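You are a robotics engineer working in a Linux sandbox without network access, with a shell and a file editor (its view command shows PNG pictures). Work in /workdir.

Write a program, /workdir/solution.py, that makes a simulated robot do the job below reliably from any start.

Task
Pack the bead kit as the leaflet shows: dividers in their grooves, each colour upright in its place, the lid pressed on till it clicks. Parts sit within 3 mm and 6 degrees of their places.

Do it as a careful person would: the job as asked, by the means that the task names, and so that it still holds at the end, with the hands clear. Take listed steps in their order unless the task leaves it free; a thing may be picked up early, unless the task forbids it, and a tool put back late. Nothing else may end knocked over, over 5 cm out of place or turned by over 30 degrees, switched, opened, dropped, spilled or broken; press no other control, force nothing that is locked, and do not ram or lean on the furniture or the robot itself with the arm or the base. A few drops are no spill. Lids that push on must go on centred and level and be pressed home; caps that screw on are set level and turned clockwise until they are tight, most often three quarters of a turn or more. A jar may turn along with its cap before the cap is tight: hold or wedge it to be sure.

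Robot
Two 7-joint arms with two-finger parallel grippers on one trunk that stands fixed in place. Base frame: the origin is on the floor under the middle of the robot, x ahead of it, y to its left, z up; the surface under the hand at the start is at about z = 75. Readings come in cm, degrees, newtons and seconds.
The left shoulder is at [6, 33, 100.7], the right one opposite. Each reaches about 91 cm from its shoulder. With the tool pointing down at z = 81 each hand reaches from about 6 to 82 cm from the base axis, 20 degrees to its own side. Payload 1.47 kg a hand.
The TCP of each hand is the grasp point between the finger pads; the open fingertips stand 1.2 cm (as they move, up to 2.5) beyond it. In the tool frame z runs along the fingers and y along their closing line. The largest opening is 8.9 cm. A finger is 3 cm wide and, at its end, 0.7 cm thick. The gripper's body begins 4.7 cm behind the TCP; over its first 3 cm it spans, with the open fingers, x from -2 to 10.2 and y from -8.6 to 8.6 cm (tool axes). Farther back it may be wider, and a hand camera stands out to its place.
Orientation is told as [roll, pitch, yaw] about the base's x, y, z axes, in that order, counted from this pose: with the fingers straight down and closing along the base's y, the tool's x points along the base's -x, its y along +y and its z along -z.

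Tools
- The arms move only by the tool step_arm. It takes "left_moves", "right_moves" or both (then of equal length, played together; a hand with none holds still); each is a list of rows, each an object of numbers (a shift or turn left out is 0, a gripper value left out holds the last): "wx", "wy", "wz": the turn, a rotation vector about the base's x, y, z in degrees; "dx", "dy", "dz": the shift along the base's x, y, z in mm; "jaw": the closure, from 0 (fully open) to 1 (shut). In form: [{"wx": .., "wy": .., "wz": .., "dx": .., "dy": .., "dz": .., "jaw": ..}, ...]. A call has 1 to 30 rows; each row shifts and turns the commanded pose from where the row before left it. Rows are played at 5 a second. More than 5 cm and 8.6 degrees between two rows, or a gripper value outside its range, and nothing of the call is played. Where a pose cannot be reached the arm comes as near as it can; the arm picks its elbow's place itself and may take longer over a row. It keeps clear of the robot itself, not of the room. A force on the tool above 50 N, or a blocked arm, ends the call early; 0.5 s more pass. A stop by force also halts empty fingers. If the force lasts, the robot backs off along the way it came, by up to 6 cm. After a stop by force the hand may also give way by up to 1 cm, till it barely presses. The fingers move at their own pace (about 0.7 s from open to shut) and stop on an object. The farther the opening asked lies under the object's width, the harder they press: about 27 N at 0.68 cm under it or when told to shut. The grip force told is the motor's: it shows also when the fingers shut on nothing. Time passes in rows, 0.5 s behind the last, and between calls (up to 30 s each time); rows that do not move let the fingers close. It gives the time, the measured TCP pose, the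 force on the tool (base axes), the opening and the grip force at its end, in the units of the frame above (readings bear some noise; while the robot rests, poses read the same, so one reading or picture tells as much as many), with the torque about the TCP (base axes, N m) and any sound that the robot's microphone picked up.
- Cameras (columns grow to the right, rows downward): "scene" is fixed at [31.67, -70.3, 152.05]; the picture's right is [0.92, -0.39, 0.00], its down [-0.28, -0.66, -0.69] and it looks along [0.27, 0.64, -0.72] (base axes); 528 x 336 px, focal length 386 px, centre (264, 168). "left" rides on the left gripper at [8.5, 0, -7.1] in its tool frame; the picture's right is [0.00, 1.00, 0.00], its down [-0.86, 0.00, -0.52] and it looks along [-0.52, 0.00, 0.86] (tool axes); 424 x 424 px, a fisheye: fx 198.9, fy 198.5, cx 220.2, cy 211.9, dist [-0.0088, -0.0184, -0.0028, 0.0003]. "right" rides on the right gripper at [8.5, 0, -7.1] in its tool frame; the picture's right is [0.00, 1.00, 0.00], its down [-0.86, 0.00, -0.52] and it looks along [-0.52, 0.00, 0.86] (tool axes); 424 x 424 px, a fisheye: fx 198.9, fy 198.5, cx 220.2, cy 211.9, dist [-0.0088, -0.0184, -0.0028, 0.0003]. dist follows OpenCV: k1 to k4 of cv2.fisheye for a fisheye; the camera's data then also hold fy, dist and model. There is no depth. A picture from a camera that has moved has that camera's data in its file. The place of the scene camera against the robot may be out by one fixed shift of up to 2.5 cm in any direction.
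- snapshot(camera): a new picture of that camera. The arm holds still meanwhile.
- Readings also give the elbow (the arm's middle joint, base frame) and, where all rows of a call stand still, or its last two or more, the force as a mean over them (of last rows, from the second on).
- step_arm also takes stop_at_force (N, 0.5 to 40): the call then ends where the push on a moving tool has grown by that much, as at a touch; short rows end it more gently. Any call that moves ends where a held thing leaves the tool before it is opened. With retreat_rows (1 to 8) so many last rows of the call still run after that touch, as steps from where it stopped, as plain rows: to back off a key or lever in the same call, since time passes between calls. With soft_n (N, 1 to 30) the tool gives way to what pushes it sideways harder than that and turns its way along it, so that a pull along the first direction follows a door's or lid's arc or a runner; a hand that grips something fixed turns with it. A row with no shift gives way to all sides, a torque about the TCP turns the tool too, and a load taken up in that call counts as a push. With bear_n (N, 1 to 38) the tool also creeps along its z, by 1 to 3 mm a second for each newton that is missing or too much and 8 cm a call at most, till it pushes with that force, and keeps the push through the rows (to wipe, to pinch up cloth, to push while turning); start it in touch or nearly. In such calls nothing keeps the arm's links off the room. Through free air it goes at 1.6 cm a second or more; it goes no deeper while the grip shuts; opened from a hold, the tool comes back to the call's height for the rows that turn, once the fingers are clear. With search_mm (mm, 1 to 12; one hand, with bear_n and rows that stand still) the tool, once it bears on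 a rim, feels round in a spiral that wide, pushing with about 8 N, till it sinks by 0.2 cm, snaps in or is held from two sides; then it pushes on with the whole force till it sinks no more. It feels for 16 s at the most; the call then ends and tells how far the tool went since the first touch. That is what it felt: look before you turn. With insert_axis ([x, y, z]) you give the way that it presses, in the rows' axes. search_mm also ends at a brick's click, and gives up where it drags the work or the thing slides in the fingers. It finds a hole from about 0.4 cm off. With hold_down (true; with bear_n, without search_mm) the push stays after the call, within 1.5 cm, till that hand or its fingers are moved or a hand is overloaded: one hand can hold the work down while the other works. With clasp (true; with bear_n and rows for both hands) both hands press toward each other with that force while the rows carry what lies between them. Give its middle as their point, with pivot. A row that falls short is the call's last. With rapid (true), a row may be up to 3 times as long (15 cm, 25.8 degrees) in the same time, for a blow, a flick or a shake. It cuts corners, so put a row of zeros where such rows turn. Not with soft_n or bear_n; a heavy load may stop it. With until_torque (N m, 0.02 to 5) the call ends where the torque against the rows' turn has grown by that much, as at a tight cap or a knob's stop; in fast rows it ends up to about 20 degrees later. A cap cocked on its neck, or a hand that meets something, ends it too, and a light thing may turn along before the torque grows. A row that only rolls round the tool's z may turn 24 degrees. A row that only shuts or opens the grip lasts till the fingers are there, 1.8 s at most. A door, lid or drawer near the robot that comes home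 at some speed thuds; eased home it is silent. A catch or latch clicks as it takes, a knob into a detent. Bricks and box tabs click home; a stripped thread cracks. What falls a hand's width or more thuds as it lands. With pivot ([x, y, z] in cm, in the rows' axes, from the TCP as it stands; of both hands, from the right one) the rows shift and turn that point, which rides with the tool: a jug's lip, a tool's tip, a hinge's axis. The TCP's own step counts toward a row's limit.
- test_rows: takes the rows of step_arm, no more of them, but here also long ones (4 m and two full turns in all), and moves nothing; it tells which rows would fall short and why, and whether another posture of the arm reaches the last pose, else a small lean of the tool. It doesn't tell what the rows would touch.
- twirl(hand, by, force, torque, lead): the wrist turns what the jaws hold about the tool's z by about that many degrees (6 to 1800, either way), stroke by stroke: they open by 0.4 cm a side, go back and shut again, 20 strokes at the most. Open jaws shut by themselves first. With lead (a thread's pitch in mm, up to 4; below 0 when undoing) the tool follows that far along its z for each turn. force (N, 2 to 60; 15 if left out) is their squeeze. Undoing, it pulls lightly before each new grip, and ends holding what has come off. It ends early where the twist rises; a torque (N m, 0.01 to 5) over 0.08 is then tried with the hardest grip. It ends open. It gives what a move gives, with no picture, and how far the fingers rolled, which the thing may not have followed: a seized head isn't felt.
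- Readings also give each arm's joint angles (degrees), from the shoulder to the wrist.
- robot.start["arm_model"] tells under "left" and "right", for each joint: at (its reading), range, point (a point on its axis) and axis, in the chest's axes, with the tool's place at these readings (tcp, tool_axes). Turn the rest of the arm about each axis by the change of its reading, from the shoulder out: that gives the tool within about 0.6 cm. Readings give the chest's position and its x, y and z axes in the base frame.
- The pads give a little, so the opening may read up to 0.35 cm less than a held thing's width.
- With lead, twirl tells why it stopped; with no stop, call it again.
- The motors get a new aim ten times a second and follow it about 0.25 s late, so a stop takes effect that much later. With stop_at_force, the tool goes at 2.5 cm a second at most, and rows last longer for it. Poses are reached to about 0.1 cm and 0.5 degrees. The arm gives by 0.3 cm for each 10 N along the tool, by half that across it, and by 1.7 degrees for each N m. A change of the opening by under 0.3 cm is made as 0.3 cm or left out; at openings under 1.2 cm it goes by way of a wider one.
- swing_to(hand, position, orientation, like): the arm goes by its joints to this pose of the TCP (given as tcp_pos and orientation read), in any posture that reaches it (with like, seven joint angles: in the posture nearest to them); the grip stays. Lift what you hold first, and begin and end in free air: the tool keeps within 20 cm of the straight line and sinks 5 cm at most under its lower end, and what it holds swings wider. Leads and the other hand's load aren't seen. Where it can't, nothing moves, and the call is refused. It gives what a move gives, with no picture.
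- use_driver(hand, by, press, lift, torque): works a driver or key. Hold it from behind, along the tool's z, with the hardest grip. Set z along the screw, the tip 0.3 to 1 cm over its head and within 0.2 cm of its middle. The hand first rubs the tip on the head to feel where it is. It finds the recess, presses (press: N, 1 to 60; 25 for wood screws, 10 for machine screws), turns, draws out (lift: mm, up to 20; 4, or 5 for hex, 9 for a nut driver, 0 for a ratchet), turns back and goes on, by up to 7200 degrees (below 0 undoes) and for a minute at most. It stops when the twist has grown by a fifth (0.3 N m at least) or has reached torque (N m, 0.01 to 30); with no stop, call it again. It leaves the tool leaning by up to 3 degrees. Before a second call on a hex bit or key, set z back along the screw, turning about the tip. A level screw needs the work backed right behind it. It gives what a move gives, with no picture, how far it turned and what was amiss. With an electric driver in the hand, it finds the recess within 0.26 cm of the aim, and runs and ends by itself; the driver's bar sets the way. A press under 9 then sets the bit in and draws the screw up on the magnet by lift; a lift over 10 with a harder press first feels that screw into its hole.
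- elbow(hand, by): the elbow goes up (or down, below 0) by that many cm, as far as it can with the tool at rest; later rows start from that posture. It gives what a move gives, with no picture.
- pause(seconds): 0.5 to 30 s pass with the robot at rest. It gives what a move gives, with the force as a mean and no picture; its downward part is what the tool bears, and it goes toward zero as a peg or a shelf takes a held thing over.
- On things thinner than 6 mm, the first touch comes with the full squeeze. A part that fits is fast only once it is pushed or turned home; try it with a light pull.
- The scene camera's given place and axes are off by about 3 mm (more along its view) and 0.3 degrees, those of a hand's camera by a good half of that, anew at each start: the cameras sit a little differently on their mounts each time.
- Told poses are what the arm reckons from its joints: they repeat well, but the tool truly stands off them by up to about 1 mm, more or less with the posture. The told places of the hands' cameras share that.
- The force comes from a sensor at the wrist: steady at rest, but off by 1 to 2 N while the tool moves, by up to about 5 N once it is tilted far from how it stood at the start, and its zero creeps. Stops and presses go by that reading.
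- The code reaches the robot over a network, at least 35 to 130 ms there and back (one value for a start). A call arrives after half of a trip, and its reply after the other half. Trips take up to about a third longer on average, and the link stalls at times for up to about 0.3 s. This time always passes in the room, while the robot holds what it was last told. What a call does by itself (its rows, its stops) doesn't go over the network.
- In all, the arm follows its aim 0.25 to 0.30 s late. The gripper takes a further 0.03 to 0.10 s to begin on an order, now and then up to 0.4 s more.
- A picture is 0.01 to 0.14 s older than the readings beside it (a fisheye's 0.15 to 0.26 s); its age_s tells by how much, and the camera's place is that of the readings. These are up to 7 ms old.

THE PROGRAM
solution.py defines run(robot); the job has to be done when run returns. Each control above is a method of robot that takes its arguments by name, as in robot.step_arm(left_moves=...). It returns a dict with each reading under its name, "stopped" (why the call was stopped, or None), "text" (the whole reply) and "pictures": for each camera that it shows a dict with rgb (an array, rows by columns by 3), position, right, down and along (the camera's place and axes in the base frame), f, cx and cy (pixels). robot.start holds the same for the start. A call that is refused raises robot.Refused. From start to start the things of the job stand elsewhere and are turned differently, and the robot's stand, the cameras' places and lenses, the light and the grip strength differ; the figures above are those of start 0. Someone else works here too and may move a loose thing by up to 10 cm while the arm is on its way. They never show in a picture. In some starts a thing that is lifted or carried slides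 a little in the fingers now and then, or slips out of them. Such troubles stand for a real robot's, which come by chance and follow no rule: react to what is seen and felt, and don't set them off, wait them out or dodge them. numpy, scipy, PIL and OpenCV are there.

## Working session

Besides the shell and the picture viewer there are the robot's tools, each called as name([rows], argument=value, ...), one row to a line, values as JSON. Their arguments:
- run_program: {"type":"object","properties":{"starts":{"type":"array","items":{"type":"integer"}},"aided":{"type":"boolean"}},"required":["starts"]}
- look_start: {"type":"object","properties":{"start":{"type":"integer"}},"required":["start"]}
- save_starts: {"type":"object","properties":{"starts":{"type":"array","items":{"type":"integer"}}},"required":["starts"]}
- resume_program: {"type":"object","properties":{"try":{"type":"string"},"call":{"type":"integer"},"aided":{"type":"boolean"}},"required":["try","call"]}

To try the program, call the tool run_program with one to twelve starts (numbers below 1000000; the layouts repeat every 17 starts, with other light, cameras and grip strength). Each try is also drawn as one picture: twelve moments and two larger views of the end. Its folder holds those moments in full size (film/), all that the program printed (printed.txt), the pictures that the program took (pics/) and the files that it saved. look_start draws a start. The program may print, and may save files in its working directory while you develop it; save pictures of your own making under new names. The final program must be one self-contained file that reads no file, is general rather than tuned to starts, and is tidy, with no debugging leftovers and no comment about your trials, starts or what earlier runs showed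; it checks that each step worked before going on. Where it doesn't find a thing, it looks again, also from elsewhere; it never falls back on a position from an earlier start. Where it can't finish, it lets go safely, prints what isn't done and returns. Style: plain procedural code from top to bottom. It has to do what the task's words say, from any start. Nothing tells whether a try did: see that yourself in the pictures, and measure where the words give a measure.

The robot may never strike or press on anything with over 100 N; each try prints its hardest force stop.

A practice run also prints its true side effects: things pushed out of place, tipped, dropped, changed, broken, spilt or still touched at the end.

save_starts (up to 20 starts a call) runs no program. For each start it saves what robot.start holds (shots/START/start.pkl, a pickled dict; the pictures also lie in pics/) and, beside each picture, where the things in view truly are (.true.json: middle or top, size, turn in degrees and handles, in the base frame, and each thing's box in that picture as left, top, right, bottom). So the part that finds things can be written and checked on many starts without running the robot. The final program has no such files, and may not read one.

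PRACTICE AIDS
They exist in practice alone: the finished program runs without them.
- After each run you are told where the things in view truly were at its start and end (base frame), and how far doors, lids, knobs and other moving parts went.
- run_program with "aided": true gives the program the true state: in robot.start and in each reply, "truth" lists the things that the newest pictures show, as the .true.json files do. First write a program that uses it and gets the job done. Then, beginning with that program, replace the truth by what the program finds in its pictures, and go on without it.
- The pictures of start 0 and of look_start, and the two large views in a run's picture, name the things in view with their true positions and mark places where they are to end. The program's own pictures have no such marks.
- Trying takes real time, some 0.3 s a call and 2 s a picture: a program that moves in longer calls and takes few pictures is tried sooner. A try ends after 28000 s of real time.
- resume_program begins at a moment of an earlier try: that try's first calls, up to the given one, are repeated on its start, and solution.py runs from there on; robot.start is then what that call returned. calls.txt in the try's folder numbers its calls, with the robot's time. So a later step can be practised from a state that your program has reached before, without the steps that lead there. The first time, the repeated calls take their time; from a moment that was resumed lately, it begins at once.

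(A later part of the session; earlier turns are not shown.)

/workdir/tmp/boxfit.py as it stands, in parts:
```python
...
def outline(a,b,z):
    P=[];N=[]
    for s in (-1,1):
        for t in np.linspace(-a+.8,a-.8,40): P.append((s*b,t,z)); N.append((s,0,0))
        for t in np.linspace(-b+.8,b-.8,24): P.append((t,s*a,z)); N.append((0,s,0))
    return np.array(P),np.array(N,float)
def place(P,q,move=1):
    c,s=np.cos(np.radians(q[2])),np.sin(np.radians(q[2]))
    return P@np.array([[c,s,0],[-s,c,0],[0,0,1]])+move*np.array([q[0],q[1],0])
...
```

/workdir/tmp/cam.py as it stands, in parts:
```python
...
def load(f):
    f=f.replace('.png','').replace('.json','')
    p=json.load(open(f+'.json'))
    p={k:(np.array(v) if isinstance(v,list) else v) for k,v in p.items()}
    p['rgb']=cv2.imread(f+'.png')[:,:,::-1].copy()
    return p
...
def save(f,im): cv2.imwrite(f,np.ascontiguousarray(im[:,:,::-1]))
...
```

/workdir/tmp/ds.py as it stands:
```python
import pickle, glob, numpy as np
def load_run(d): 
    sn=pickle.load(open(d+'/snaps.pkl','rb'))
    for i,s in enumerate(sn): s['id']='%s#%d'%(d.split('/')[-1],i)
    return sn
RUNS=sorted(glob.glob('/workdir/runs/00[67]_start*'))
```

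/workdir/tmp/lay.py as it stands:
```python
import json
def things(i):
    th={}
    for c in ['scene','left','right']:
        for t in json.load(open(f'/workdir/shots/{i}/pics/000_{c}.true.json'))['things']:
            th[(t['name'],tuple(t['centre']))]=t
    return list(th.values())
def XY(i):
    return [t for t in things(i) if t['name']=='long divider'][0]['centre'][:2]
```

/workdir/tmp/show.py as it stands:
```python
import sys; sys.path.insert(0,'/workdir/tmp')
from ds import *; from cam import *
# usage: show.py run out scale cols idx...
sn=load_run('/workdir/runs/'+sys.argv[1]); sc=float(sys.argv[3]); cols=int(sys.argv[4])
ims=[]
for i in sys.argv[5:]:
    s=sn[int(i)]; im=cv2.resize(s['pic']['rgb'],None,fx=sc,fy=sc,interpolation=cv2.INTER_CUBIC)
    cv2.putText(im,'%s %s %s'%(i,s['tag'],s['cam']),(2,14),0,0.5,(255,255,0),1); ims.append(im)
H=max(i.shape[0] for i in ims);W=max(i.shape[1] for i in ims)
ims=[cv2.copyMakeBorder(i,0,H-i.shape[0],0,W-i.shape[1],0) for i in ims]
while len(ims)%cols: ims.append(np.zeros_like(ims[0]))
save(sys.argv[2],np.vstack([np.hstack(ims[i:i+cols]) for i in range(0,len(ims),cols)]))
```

View /workdir/tmp/a.png

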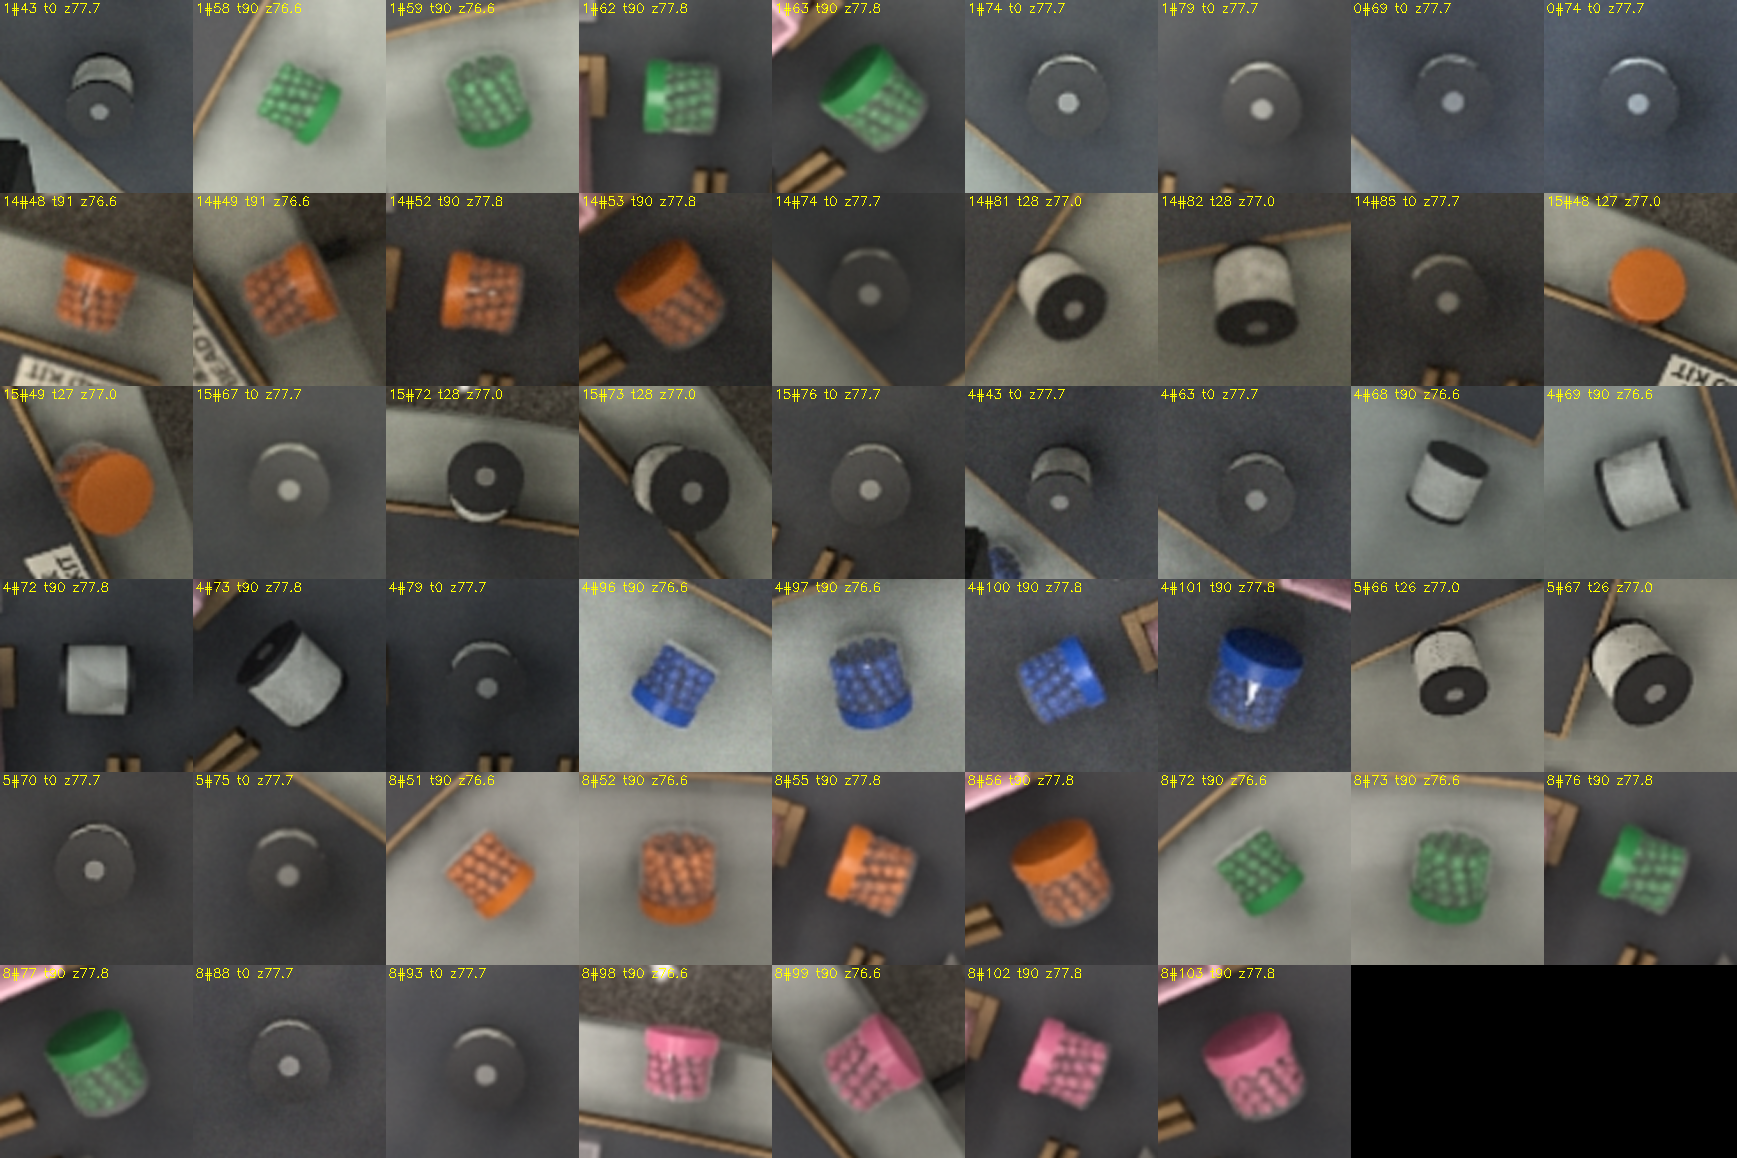

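```bash
cd /workdir; python -c "
import sys,json,numpy as np; sys.path.insert(0,'tmp')
from lay import *
for i in range(17):
    X,Y=XY(i); R=[t for t in things(i) if 'pack' in t['name'] or 'reel' in t['name']]
    P=np.array([t['centre'] for t in R]); rel=P[:,:2]-[X-9.5,Y]
    r=[min(np.hypot(p[0]-6,p[1]-s*33) for s in (1,-1)) for p in P]
    print(i,(X,Y),len(R),'x',rel[:,0].min().round(1),rel[:,0].max().round(1),'y',rel[:,1].min().round(1),rel[:,1].max().round(1),'minabs y',np.abs(rel[:,1]).min().round(1),'reach',np.round(min(r),1),np.round(max(r),1))
"; python tmp/show.py 007_start4 tmp/b.png 1.3 3 117 118 121 124 23 24
```

```text
0 (73.5, -10.0) 10 x -18.1 9.8 y -30.6 37.6 minabs y 15.7 reach 41.9 68.2
1 (63.5, -10.0) 10 x -19.3 12.3 y -34.4 39.3 minabs y 18.0 reach 34.2 60.3
2 (63.5, 5.0) 10 x -18.2 11.1 y -34.1 35.8 minabs y 17.5 reach 29.8 60.5
3 (68.5, -5.0) 10 x -16.0 16.0 y -31.6 39.7 minabs y 19.0 reach 37.1 69.0
4 (58.5, -10.0) 10 x -16.4 15.8 y -40.1 38.2 minabs y 17.0 reach 26.7 59.7
5 (68.5, 10.0) 10 x -19.2 14.2 y -32.4 38.0 minabs y 16.4 reach 35.4 68.3
6 (58.5, 10.0) 10 x -19.3 12.1 y -37.9 33.7 minabs y 16.7 reach 23.8 58.0
7 (63.5, 0.0) 10 x -17.6 16.1 y -33.5 33.1 minabs y 15.5 reach 31.5 64.2
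8 (68.5, 5.0) 10 x -23.1 8.4 y -35.0 39.8 minabs y 15.7 reach 32.3 62.3
9 (58.5, 0.0) 10 x -18.6 14.8 y -35.1 34.8 minabs y 18.5 reach 26.7 57.9
10 (63.5, -10.0) 10 x -18.0 11.4 y -34.3 38.4 minabs y 15.5 reach 31.5 59.9
11 (73.5, 10.0) 10 x -18.3 11.8 y -33.5 35.9 minabs y 18.2 reach 40.0 72.6
12 (73.5, -10.0) 10 x -16.9 8.2 y -34.0 35.6 minabs y 16.7 reach 43.5 67.1
13 (63.5, 0.0) 10 x -14.7 16.0 y -35.5 34.5 minabs y 17.2 reach 35.1 64.1
14 (63.5, -5.0) 10 x -22.8 8.5 y -33.0 37.7 minabs y 16.4 reach 26.1 56.5
15 (68.5, 0.0) 10 x -21.2 15.0 y -34.3 37.7 minabs y 15.9 reach 32.5 68.3
16 (63.5, 0.0) 10 x -18.1 16.2 y -35.6 34.7 minabs y 18.1 reach 30.7 64.7
```

View /workdir/tmp/b.png

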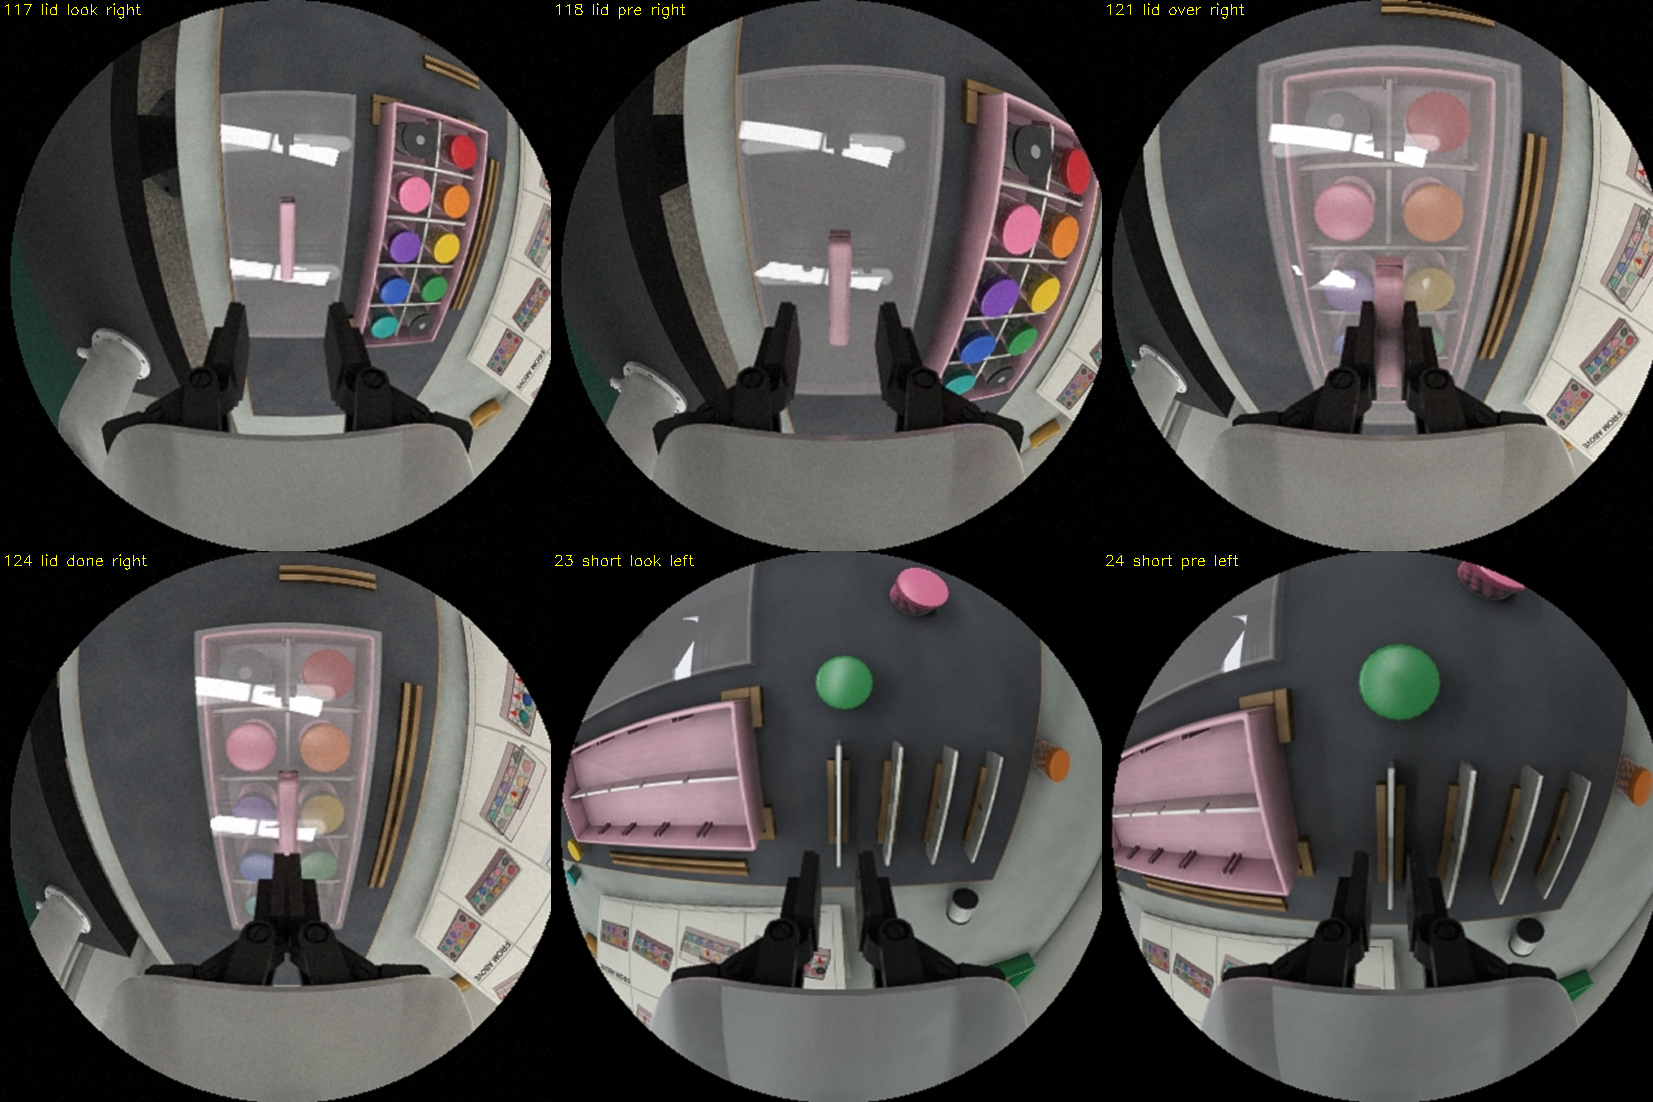

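```bash
mkdir -p /workdir/src; cd /workdir
cat > src/1_head.py <<'E'
"""Packs the bead kit: dividers, then packs and reels in the leaflet's order, then the lid.

Lengths are in cm and angles in degrees. A flat pose is [x, y, z, yaw]. The kit frame has its
origin in the middle of the box, its x across the box, away from the robot, and its y along it.
"""
import cv2
import numpy as np
from scipy.ndimage import gaussian_filter1d
from scipy.optimize import minimize
from scipy.spatial.transform import Rotation

# The leaflet: back row, then front row, each from left to right.
LEAFLET = ['red', 'orange', 'yellow', 'green', 'reel', 'reel', 'pink', 'purple', 'blue', 'teal']
# Hue, its tolerance and the least saturation of each colour.
COLOURS = {'red': (0, 10, 0.45), 'orange': (26, 9, 0.52), 'yellow': (47, 10, 0.42),
           'green': (130, 20, 0.27), 'teal': (173, 16, 0.3), 'blue': (221, 16, 0.33),
           'purple': (272, 20, 0.27), 'pink': (-19, 11, 0.3)}

# The kit and its work mat.
TABLE, MAT, FLOOR, RIM = 75.0, 76.2, 76.6, 79.8
MAT_X, MAT_Y = (-20.0, 12.0), (-36.0, 36.0)
BOX_HALF = (5.205, 12.555)
LID_HALF, LID_PLATE, LID_HANDLE = (5.55, 12.9), 1.4, 3.6
LONG, SHORT, DIVIDER_HEIGHT = 24.4, 9.7, 2.0
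CELL = 4.9
RADIUS, HEIGHT = 1.6, 3.0

# The robot.
SHOULDER = {'left': np.array([6.0, 33.0]), 'right': np.array([6.0, -33.0])}
SIDE = {'left': 1, 'right': -1}
FULL_OPENING = 8.88
TIP = 2.46
UP = np.array([0.0, 0.0, 1.0])

state = {}
E
cat > src/2_vision.py <<'E'


# ---------------------------------------------------------------- geometry

def heading(yaw):
    return np.array([np.cos(np.radians(yaw)), np.sin(np.radians(yaw)), 0.0])


def bearing(vector):
    return np.degrees(np.arctan2(vector[1], vector[0]))


def wrap(angle, period=360):
    return (angle + period / 2) % period - period / 2


def turned(vectors, yaw):
    return np.asarray(vectors, float) @ np.array([heading(yaw), heading(yaw + 90), UP])


def tool_axes(angles):
    """The tool's x, y and z in the base frame, as rows."""
    return Rotation.from_euler('xyz', angles, degrees=True).as_matrix().T * [[-1], [1], [-1]]


def grid(xs, ys, z):
    return np.stack(np.broadcast_arrays(xs[:, None], ys[None, :], z), -1)


def from_kit(points):
    return turned(points, state['box'][3]) + [*state['box'][:2], 0]


def to_kit(points):
    return turned(np.subtract(points, [*state['box'][:2], 0]), -state['box'][3])


# ---------------------------------------------------------------- pictures

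def project(pic, points):
    """The pixels of base-frame points in a hand camera's picture."""
    x, y, z = np.moveaxis((points - pic['position']) @ pic['axes'].T, -1, 0)
    radius = np.hypot(x, y) + 1e-9
    angle = np.minimum(np.arctan2(radius, z), 1.3)
    scale = angle * np.polyval([*pic['dist'][::-1], 1], angle ** 2) / radius
    return np.stack([pic['cx'] + pic['f'] * scale * x, pic['cy'] + pic['fy'] * scale * y], -1)


def sample(pic, image, points):
    """The image's values at a two-dimensional array of points; NaN where they aren't seen."""
    pixels = project(pic, points).astype(np.float32)
    return cv2.remap(image, pixels, None, cv2.INTER_LINEAR, borderValue=(np.nan,) * 4)


def gripper_mask(pic, tcp, angles, opening):
    """True where the picture shows the gripper or lies outside the lens's circle."""
    rows, columns = np.indices(pic['rgb'].shape[:2])
    mask = np.hypot(columns - pic['cx'], rows - pic['cy']) > 205
    mask = (mask | (rows > pic['cy'] + 108)).astype(np.uint8)
    tip = TIP - 1.26 * (opening / FULL_OPENING) ** 3.2
    finger = [(-0.1, 0.25), (0.95, 0.25), (1.9, -1.5), (-0.1, -4.2), (2.9, -4.2)]
    for side in (1, -1):
        corners = [(x, side * (opening / 2 + y), tip + z) for x in (-1.7, 1.7) for y, z in finger]
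        pixels = project(pic, tcp + np.array(corners) @ tool_axes(angles))
        cv2.fillConvexPoly(mask, cv2.convexHull(np.int32(np.round(pixels))), 1)
    return mask > 0


def prepare(raw, tcp, angles, opening, offset):
    """Adds a picture's hue, saturation and brightness, all relative to the mat's dark grey."""
    pic = dict(raw, axes=np.array([raw['right'], raw['down'], raw['along']]))
    pic['position'] = np.array(raw['position']) + offset @ pic['axes']
    rgb = raw['rgb'].astype(np.float32)
    hidden = gripper_mask(pic, tcp, angles, opening)
    shown = np.where(hidden[..., None], np.float32(np.nan), rgb)
    greys = shown.reshape(-1, 3)
    if 'box' in state:
        spots = from_kit(grid(np.arange(*MAT_X, 0.5), np.arange(*MAT_Y, 0.5), MAT))
        on_mat = sample(pic, shown, spots).reshape(-1, 3)
        greys = on_mat if np.isfinite(on_mat[:, 0]).sum() > 200 else greys
    level = greys.sum(1)
    low, high = np.nanpercentile(level, [12, 42])
    rgb = rgb / (greys[(level >= low) & (level <= high)].mean(0) + 1)
    hsv = cv2.cvtColor(rgb, cv2.COLOR_RGB2HSV)
    pic['unmasked'] = (rgb[..., 0] + rgb[..., 2]) / 2
    hsv[hidden] = np.nan
    pic['hue'], pic['saturation'], pic['value'] = cv2.split(hsv)
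    pic['light'] = np.where(hidden, np.float32(np.nan), pic['unmasked'])
    return pic


def ramp(values, low, high):
    return np.clip((values - low) / (high - low), 0, 1)


def box_pink(pic):
    return (ramp(abs(wrap(pic['hue'] + 15)), 50, 35) * ramp(pic['saturation'], 0.08, 0.14)
            * ramp(pic['value'], 1.2, 1.6))


# ---------------------------------------------------------------- box, lid and dividers

def find_rectangle(pics, evidence, z, half, margin, area, step, yaws):
    """The flat pose at which a rectangle best stands out in the evidence, and by how much.

    The evidence is averaged over the pictures that see a place. The area is a grid of places.
    """
    maps = np.array([sample(pic, evidence(pic), area + [0, 0, z]) for pic in pics])
    seen = np.isfinite(maps).sum(0)
    mean = np.float32(np.nansum(maps, 0) / np.maximum(seen, 1))
    size = int((max(half) + margin) / step) + 1
    offsets = grid(*[np.arange(-size, size + 1) * step] * 2, 0)
    area_yaw = bearing(area[1, 0] - area[0, 0])
    best = (None, -1)
    for yaw in yaws:
        outside = (abs(turned(offsets, area_yaw - yaw)[..., :2]) - half).max(-1)
        inner, ring = outside <= 0, (outside > margin / 3) & (outside <= margin)
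        kernel = np.float32(inner / inner.sum() - ring / ring.sum())
        score = cv2.filter2D(mean, -1, kernel, borderType=cv2.BORDER_CONSTANT)
        peak = np.unravel_index(score.argmax(), score.shape)
        if score[peak] > best[1]:
            best = (np.array([*area[peak][:2], z, yaw]), float(score[peak]))
    return best


def rectangle(half, spacing=0.4):
    """Points on a rectangle's outline and their outward normals."""
    points, normals = [], []
    for axis in (0, 1):
        span = max(half[1 - axis] - 0.6, 0.03)
        for along in np.linspace(-span, span, max(int(2 * span / spacing), 6)):
            for sign in (1, -1):
                normals.append(sign * np.eye(3)[axis])
                points.append(half[axis] * normals[-1] + along * np.eye(3)[1 - axis])
    return np.array(points), np.array(normals)


def fit_outline(pic, outline, pose, reach, image=None, free=(0, 1, 3), overhang=0.3):
    """Refines a flat pose from the edges of a bright thing on a darker ground.

    Sides that face the camera by more than the overhang aren't used. Returns the pose and the
    share of the seen edge points that agree with it, for the worse of the two directions.
    """
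    image = pic['light'] if image is None else image
    pose, free = np.array(pose, float), list(free)
    for width in (reach, reach, 0.35, 0.25):
        arms, normals = turned(outline[0], pose[3]), turned(outline[1], pose[3])
        view = pose[:3] + arms - pic['position']
        steps = np.arange(-width - 0.16, width + 0.161, 0.02)
        profile = sample(pic, image, (pose[:3] + arms)[:, None] + steps[:, None] * normals[:, None])
        seen = np.isfinite(profile).all(1) & ((view * normals).sum(1) > -overhang)
        fall = -gaussian_filter1d(np.nan_to_num(profile), 3, order=1)[:, 8:-8]
        found = seen & (fall.max(1) > 0.02)
        shift = steps[8:-8][fall.argmax(1)]
        rise = -(view * normals).sum(1) / view[:, 2]
        swing = np.radians((np.cross(UP, arms) * normals).sum(1))
        effect = np.c_[normals[:, :2], rise, swing][:, free]
        weight = found * 1.0
        for scale in (0.5, 0.3, 0.2, 0.1, 0.05, 0.05, 0.05):
            normal_matrix = (effect.T * weight) @ effect + 1e-3 * np.eye(len(free))
            change = np.linalg.solve(normal_matrix, (effect.T * weight) @ shift)
            miss = shift - effect @ change
            weight = found / (1 + (miss / scale) ** 2)
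        pose[free] += change
    agree = found & (abs(miss) < 0.1)
    sides = [abs(outline[1][:, axis]) > 0.5 for axis in (0, 1)]
    return pose, min((agree & side).sum() / max((seen & side).sum(), 5) for side in sides)
E
cat > tmp/lib.py <<'E'
import sys; sys.path.insert(0,'/workdir/tmp')
import warnings; warnings.filterwarnings('ignore')
exec(open('/workdir/src/1_head.py').read()+open('/workdir/src/2_vision.py').read())
from ds import load_run, RUNS
from cam import save
import pickle
def P(s,offset=np.zeros(3)): return prepare(s['pic'],np.array(s['pos']),s['ori'],s['op'],offset)
def setbox(sn):
    X,Y,_=[t for t in sn[0]['truth'] if 'long' in t['name']][0]['centre']; state['box']=np.array([X-9.5,Y,RIM,0]); return X,Y
def sheet(ims,cols,f='/workdir/tmp/a.png'):
    ims=[np.dstack([i]*3) if i.ndim==2 else i for i in ims]
    H=max(i.shape[0] for i in ims);W=max(i.shape[1] for i in ims)
    ims=[cv2.copyMakeBorder(np.uint8(i),0,H-i.shape[0],0,W-i.shape[1],0) for i in ims]
    while len(ims)%cols: ims.append(np.zeros_like(ims[0]))
    save(f,np.vstack([np.hstack(ims[i:i+cols]) for i in range(0,len(ims),cols)]))
def label(im,t):
    im=np.ascontiguousarray(im); cv2.putText(im,t,(2,12),0,0.42,(255,255,0),1); return im
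E
cat > tmp/t5.py <<'E'
from lib import *
from lay import XY
import time
for i in range(17):
    s=pickle.load(open(f'/workdir/shots/{i}/start.pkl','rb')); X,Y=XY(i)
    pics=[prepare(s['pictures'][h],np.array(s[h+'_tcp_pos']),s[h+'_orientation'],8.88,np.zeros(3)) for h in SIDE]
    t=time.time()
    p,sc=find_rectangle(pics,box_pink,78.5,BOX_HALF,3,grid(np.arange(25,95,.5),np.arange(-50,50,.5),0),.5,np.arange(-90,90,5))
    print(i,np.round(p-[X-9.5,Y,0,0],1),round(sc,2),round(time.time()-t,2))
sn=load_run(RUNS[5]); setbox(sn); ims=[]
for i in (3,9,24,26,44,45,74,118):
    p=P(sn[i]); im=p['rgb'].copy(); im[np.isnan(p['hue'])]//=2; im[np.isnan(p['hue']),1]+=60; ims.append(im)
sheet(ims,4)
E
cd tmp; python t5.py
```

```text
0 [ 0.  -0.5 78.5  0. ] 0.9 0.07
1 [ 0.   0.  78.5  0. ] 0.86 0.07
2 [ 0.5 -0.5 78.5  0. ] 0.95 0.07
3 [ 0.   0.  78.5  0. ] 0.94 0.07
4 [ 0.   0.  78.5  0. ] 0.97 0.07
5 [ 0.  -0.5 78.5  0. ] 0.97 0.07
6 [ 0.   0.  78.5  0. ] 0.95 0.07
7 [ 0.5 -0.5 78.5  0. ] 0.81 0.07
8 [ 0.   0.  78.5  0. ] 0.82 0.07
9 [ 0.   0.  78.5  0. ] 0.98 0.06
10 [ 0.  -0.5 78.5  0. ] 0.96 0.06
11 [ 0.   0.  78.5  5. ] 0.76 0.06
12 [ 0.  -0.5 78.5  0. ] 0.94 0.07
13 [ 0.   0.  78.5  0. ] 0.96 0.07
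14 [ 0.5 -0.5 78.5  0. ] 0.94 0.07
15 [ 0.   0.  78.5  0. ] 0.88 0.07
16 [ 0.   0.  78.5  0. ] 0.97 0.07
```

View /workdir/tmp/a.png

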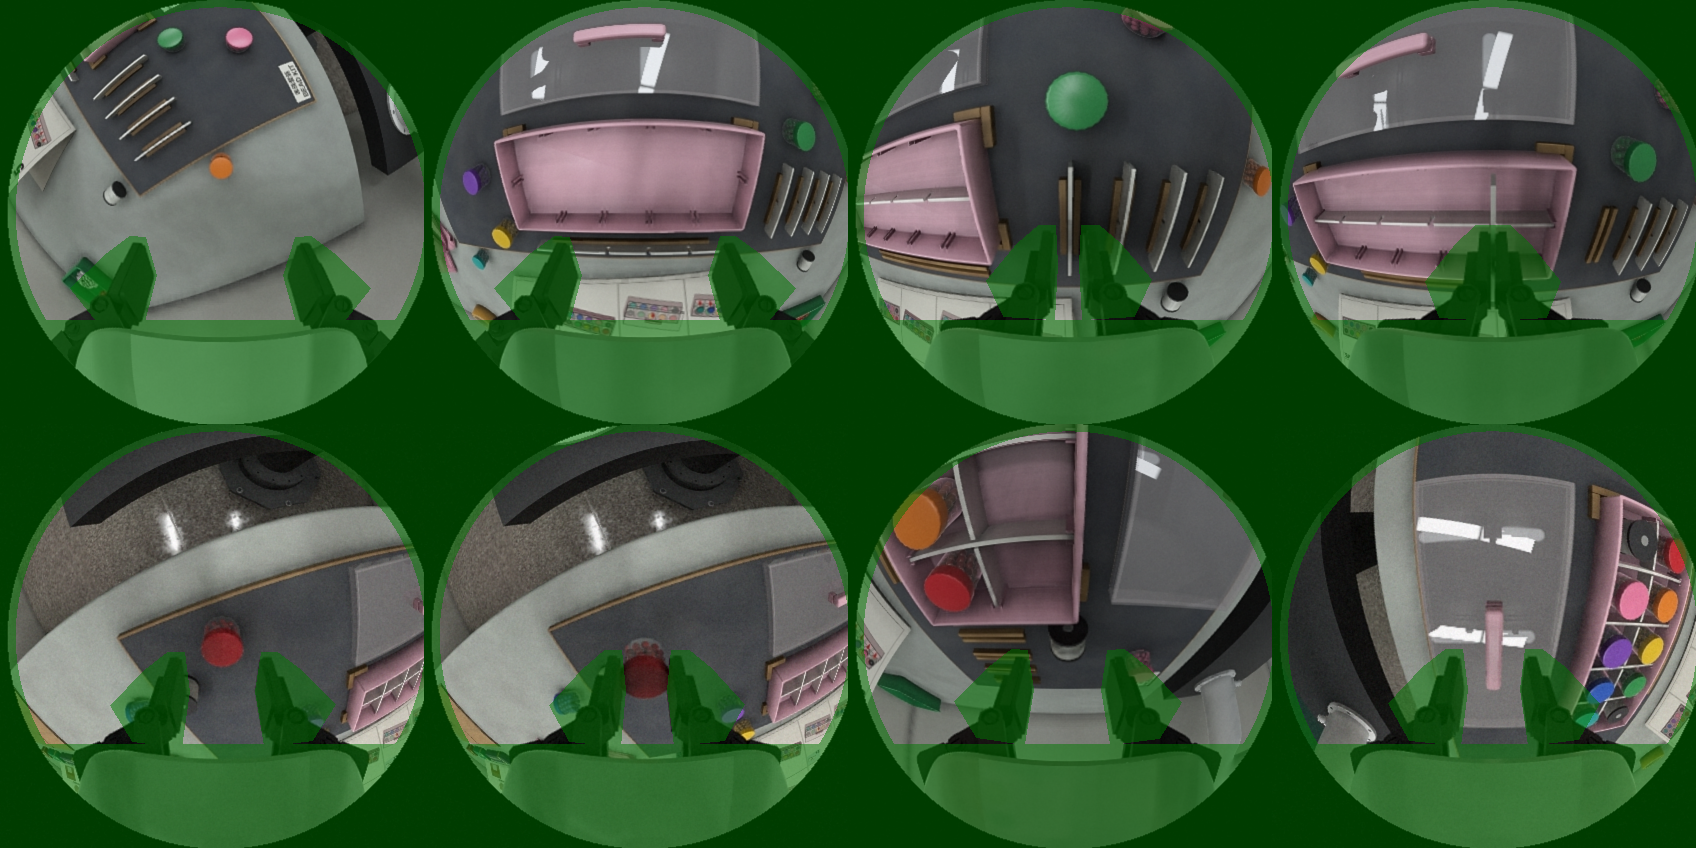

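```bash
cd /workdir; python - <<'E'
s=open('src/2_vision.py').read()
s=s.replace("pic['cy'] + 108","pic['cy'] + 96").replace("[(-0.1, 0.25), (0.95, 0.25), (1.9, -1.5), (-0.1, -4.2), (2.9, -4.2)]","[(-0.1, 0.25), (0.9, 0.25), (1.5, -1.3), (-0.1, -4.2), (2.0, -4.2)]")
s+='''

def camera_offset(pic, tcp, angles, opening):
    """How far the camera truly is from its told place, along its own axes, or None.

    The picture shows the shut fingers over the box: the box's apparent size gives the height,
    and the fingertips give the rest.
    """
    box, quality = fit_outline(pic, rectangle(BOX_HALF), state['box'], 1.0, free=(0, 1, 2, 3))
    pic = dict(pic, position=pic['position'] + (RIM - box[2]) * UP)
    points, normals = [], []
    for side in (1, -1):
        for t in np.linspace(0, 1, 6):
            points += [(-1.5, side * (opening / 2 + 0.25 + 0.3 * t), 0),
                       (-1.5, side * (opening / 2 + 0.7), 0.15 + 0.6 * t)]
            normals += [(-1, 0, 0), (0, side, 0)]
    told = np.array([*(tcp + TIP * tool_axes(angles)[2]), angles[2]])
    tips, match = fit_outline(pic, (np.array(points), np.array(normals)), told, 0.4,
                              -pic['unmasked'], (0, 1), 99)
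    offset = told[:3] - tips[:3] + (RIM - box[2]) * UP
    good = min(quality, match) > 0.6 and np.linalg.norm(offset) < 0.8
    return pic['axes'] @ offset if good else None
'''
open('src/2_vision.py','w').write(s)
E
cat >> tmp/lib.py <<'E'
def load2(d):
    """dataset with the TCP taken from the camera's place, and per-hand offsets"""
    sn=load_run(d); setbox(sn); mount={}
    for s in sn[:3]:
        if s['cam']!='scene': mount[s['cam']]=tool_axes(s['ori'])@(np.array(s['pic']['position'])-s['pos'])
    for s in sn:
        if s['cam']!='scene': s['pos']=np.array(s['pic']['position'])-mount[s['cam']]@tool_axes(s['ori'])
    off={}
    for h in SIDE:
        o=[camera_offset(P(s),s['pos'],s['ori'],s['op']) for s in sn if s['cam']==h and s['tag'] in('long over','short over') and s['op']>.1 and abs(s['ori'][1])<3]
        o=[v for v in o if v is not None]
        off[h]=np.median(o,0) if o else None; off[h+'all']=o
    return sn,off
E
cat > tmp/t6.py <<'E'
from lib import *
np.set_printoptions(suppress=True,linewidth=200)
for d in RUNS:
    sn,off=load2(d); b0=state['box'].copy()
    for h in SIDE:
        print(d[-8:],h,' '.join(str(np.round(o,2)) for o in off[h+'all']))
        if off[h] is None: continue
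        out=''
        for s in sn:
            if s['cam']==h and s['tag']=='box':
                p,q=fit_outline(P(s,off[h]),rectangle(BOX_HALF),b0,1.0,free=(0,1,2,3)); out+=' %s%.1f'%(np.round(p-b0,2),q)
        print('     box',out)
E
cd tmp; python t6.py
```

```text
6_start1 left [-0.18 -0.09 -0.39]
     box  [ 0.02 -0.23 -0.   -0.19]1.0 [ 0.08 -0.09 -0.02 -0.  ]0.9 [ 0.21 -0.    0.02  0.06]1.0 [-0.21 -0.04  0.06  0.31]1.0
6_start1 right [-0.15  0.05 -0.02]
     box  [-0.17  0.3   0.01  0.04]1.0 [-0.17  0.27  0.02 -0.07]1.0 [-0.05  0.32 -0.    0.11]1.0 [-0.12  0.02 -0.01 -0.21]1.0
7_start0 left 
7_start0 right 
_start11 left [-0.12 -0.22  0.05] [-0.14 -0.24  0.03] [-0.14 -0.24  0.  ] [-0.15 -0.24  0.04] [-0.15 -0.23  0.11]
     box  [ 0.18 -0.15  0.    0.06]1.0 [ 0.11 -0.14 -0.02  0.1 ]1.0 [ 0.27 -0.06  0.    0.09]1.0 [-0.17  0.01 -0.04  0.22]1.0
_start11 right 
_start14 left [ 0.09 -0.21  0.24] [ 0.07 -0.23  0.13] [ 0.08 -0.23  0.11] [ 0.08 -0.24  0.05]
     box  [ 0.04 -0.21 -0.06  0.05]1.0 [-0.02 -0.17 -0.04  0.06]0.9 [ 0.12 -0.21 -0.03 -0.02]1.0 [-0.04 -0.13  0.01  0.11]1.0
_start14 right [0.15 0.11 0.  ]
     box  [0.06 0.12 0.04 0.08]1.0 [0.05 0.1  0.04 0.07]1.0 [0.13 0.08 0.01 0.19]1.0 [-0.23  0.08  0.03  0.13]1.0
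_start15 left [-0.02 -0.09 -0.25] [-0.02 -0.08 -0.25] [-0.05 -0.1  -0.23] [-0.04 -0.08 -0.22]
     box  [ 0.02 -0.12  0.06  0.07]1.0 [-0.04 -0.13 -0.03  0.1 ]1.0 [ 0.08 -0.    0.01  0.01]1.0 [-0.2   0.   -0.03  0.2 ]1.0
_start15 right 
7_start4 left [-0.01 -0.1  -0.33] [-0.01 -0.09 -0.34] [-0.01 -0.08 -0.26]
     box  [-0.04 -0.18  0.06 -0.28]1.0 [-0.05 -0.07 -0.04 -0.13]1.0 [ 0.07 -0.1  -0.03 -0.2 ]1.0 [-0.14  0.03  0.02 -0.08]1.0
7_start4 right [ 0.09  0.   -0.59]
     box  [ 0.03 -0.08  0.02 -0.04]1.0 [ 0.04 -0.05  0.02 -0.08]1.0 [ 0.04 -0.19  0.03  0.03]1.0 [-0.07  0.01 -0.    0.  ]1.0
7_start5 left [ 0.11 -0.01  0.18] [ 0.09 -0.03  0.23] [ 0.1  -0.01  0.21]
     box  [ 0.01 -0.05 -0.03 -0.25]1.0 [-0.01 -0.09 -0.07 -0.19]1.0 [ 0.01 -0.05 -0.04 -0.2 ]1.0 [-0.15 -0.09 -0.05 -0.03]1.0
7_start5 right 
7_start8 left [-0.04 -0.15 -0.1 ] [-0.01 -0.12 -0.07] [-0.02 -0.12 -0.17]
     box  [ 0.05 -0.08  0.01 -0.15]1.0 [ 0.04 -0.03  0.06 -0.12]1.0 [ 0.15  0.04  0.06 -0.05]1.0 [-0.16  0.02 -0.01 -0.04]1.0
7_start8 right 
```

```bash
cd /workdir; cat > tmp/t6.py <<'E'
from lib import *
np.set_printoptions(suppress=True,linewidth=200)
B=[]
for d in RUNS:
    sn,off=load2(d); b0=state['box'].copy()
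    for h in SIDE:
        if off[h] is None: continue
        A=[];b=[]
        for s in sn:
            if s['cam']==h and s['tag']=='box':
                p,q=fit_outline(P(s,off[h]),rectangle(BOX_HALF),b0,1.0); y=s['ori'][2]
                A+=[[1,0,heading(y)[0],heading(y+90)[0]],[0,1,heading(y)[1],heading(y+90)[1]]]; b+=list((p-b0)[:2])
        x=np.linalg.lstsq(np.array(A),b,rcond=None)[0]; B.append(x)
        print(d[-8:],h,np.round(x,2),np.round(np.abs(np.array(A)@x-b).max(),2))
print(np.mean(B,0).round(3),np.std(B,0).round(3))
E
cd tmp; python t6.py
```

```text
6_start1 left [-0.01  0.03 -0.18 -0.08] 0.08
6_start1 right [-0.02  0.16 -0.11 -0.14] 0.03
_start11 left [ 0.06  0.08 -0.24 -0.07] 0.05
_start14 left [ 0.05 -0.12 -0.09  0.01] 0.05
_start14 right [-0.04 -0.   -0.14  0.08] 0.04
_start15 left [-0.07  0.05 -0.16 -0.06] 0.03
7_start4 left [ 0.    0.01 -0.13  0.03] 0.04
7_start4 right [-0.07 -0.09 -0.01  0.11] 0.03
7_start5 left [-0.08 -0.   -0.09 -0.08] 0.04
7_start8 left [-0.02  0.08 -0.13 -0.06] 0.04
[-0.02   0.02  -0.129 -0.025] [0.045 0.079 0.058 0.076]
```

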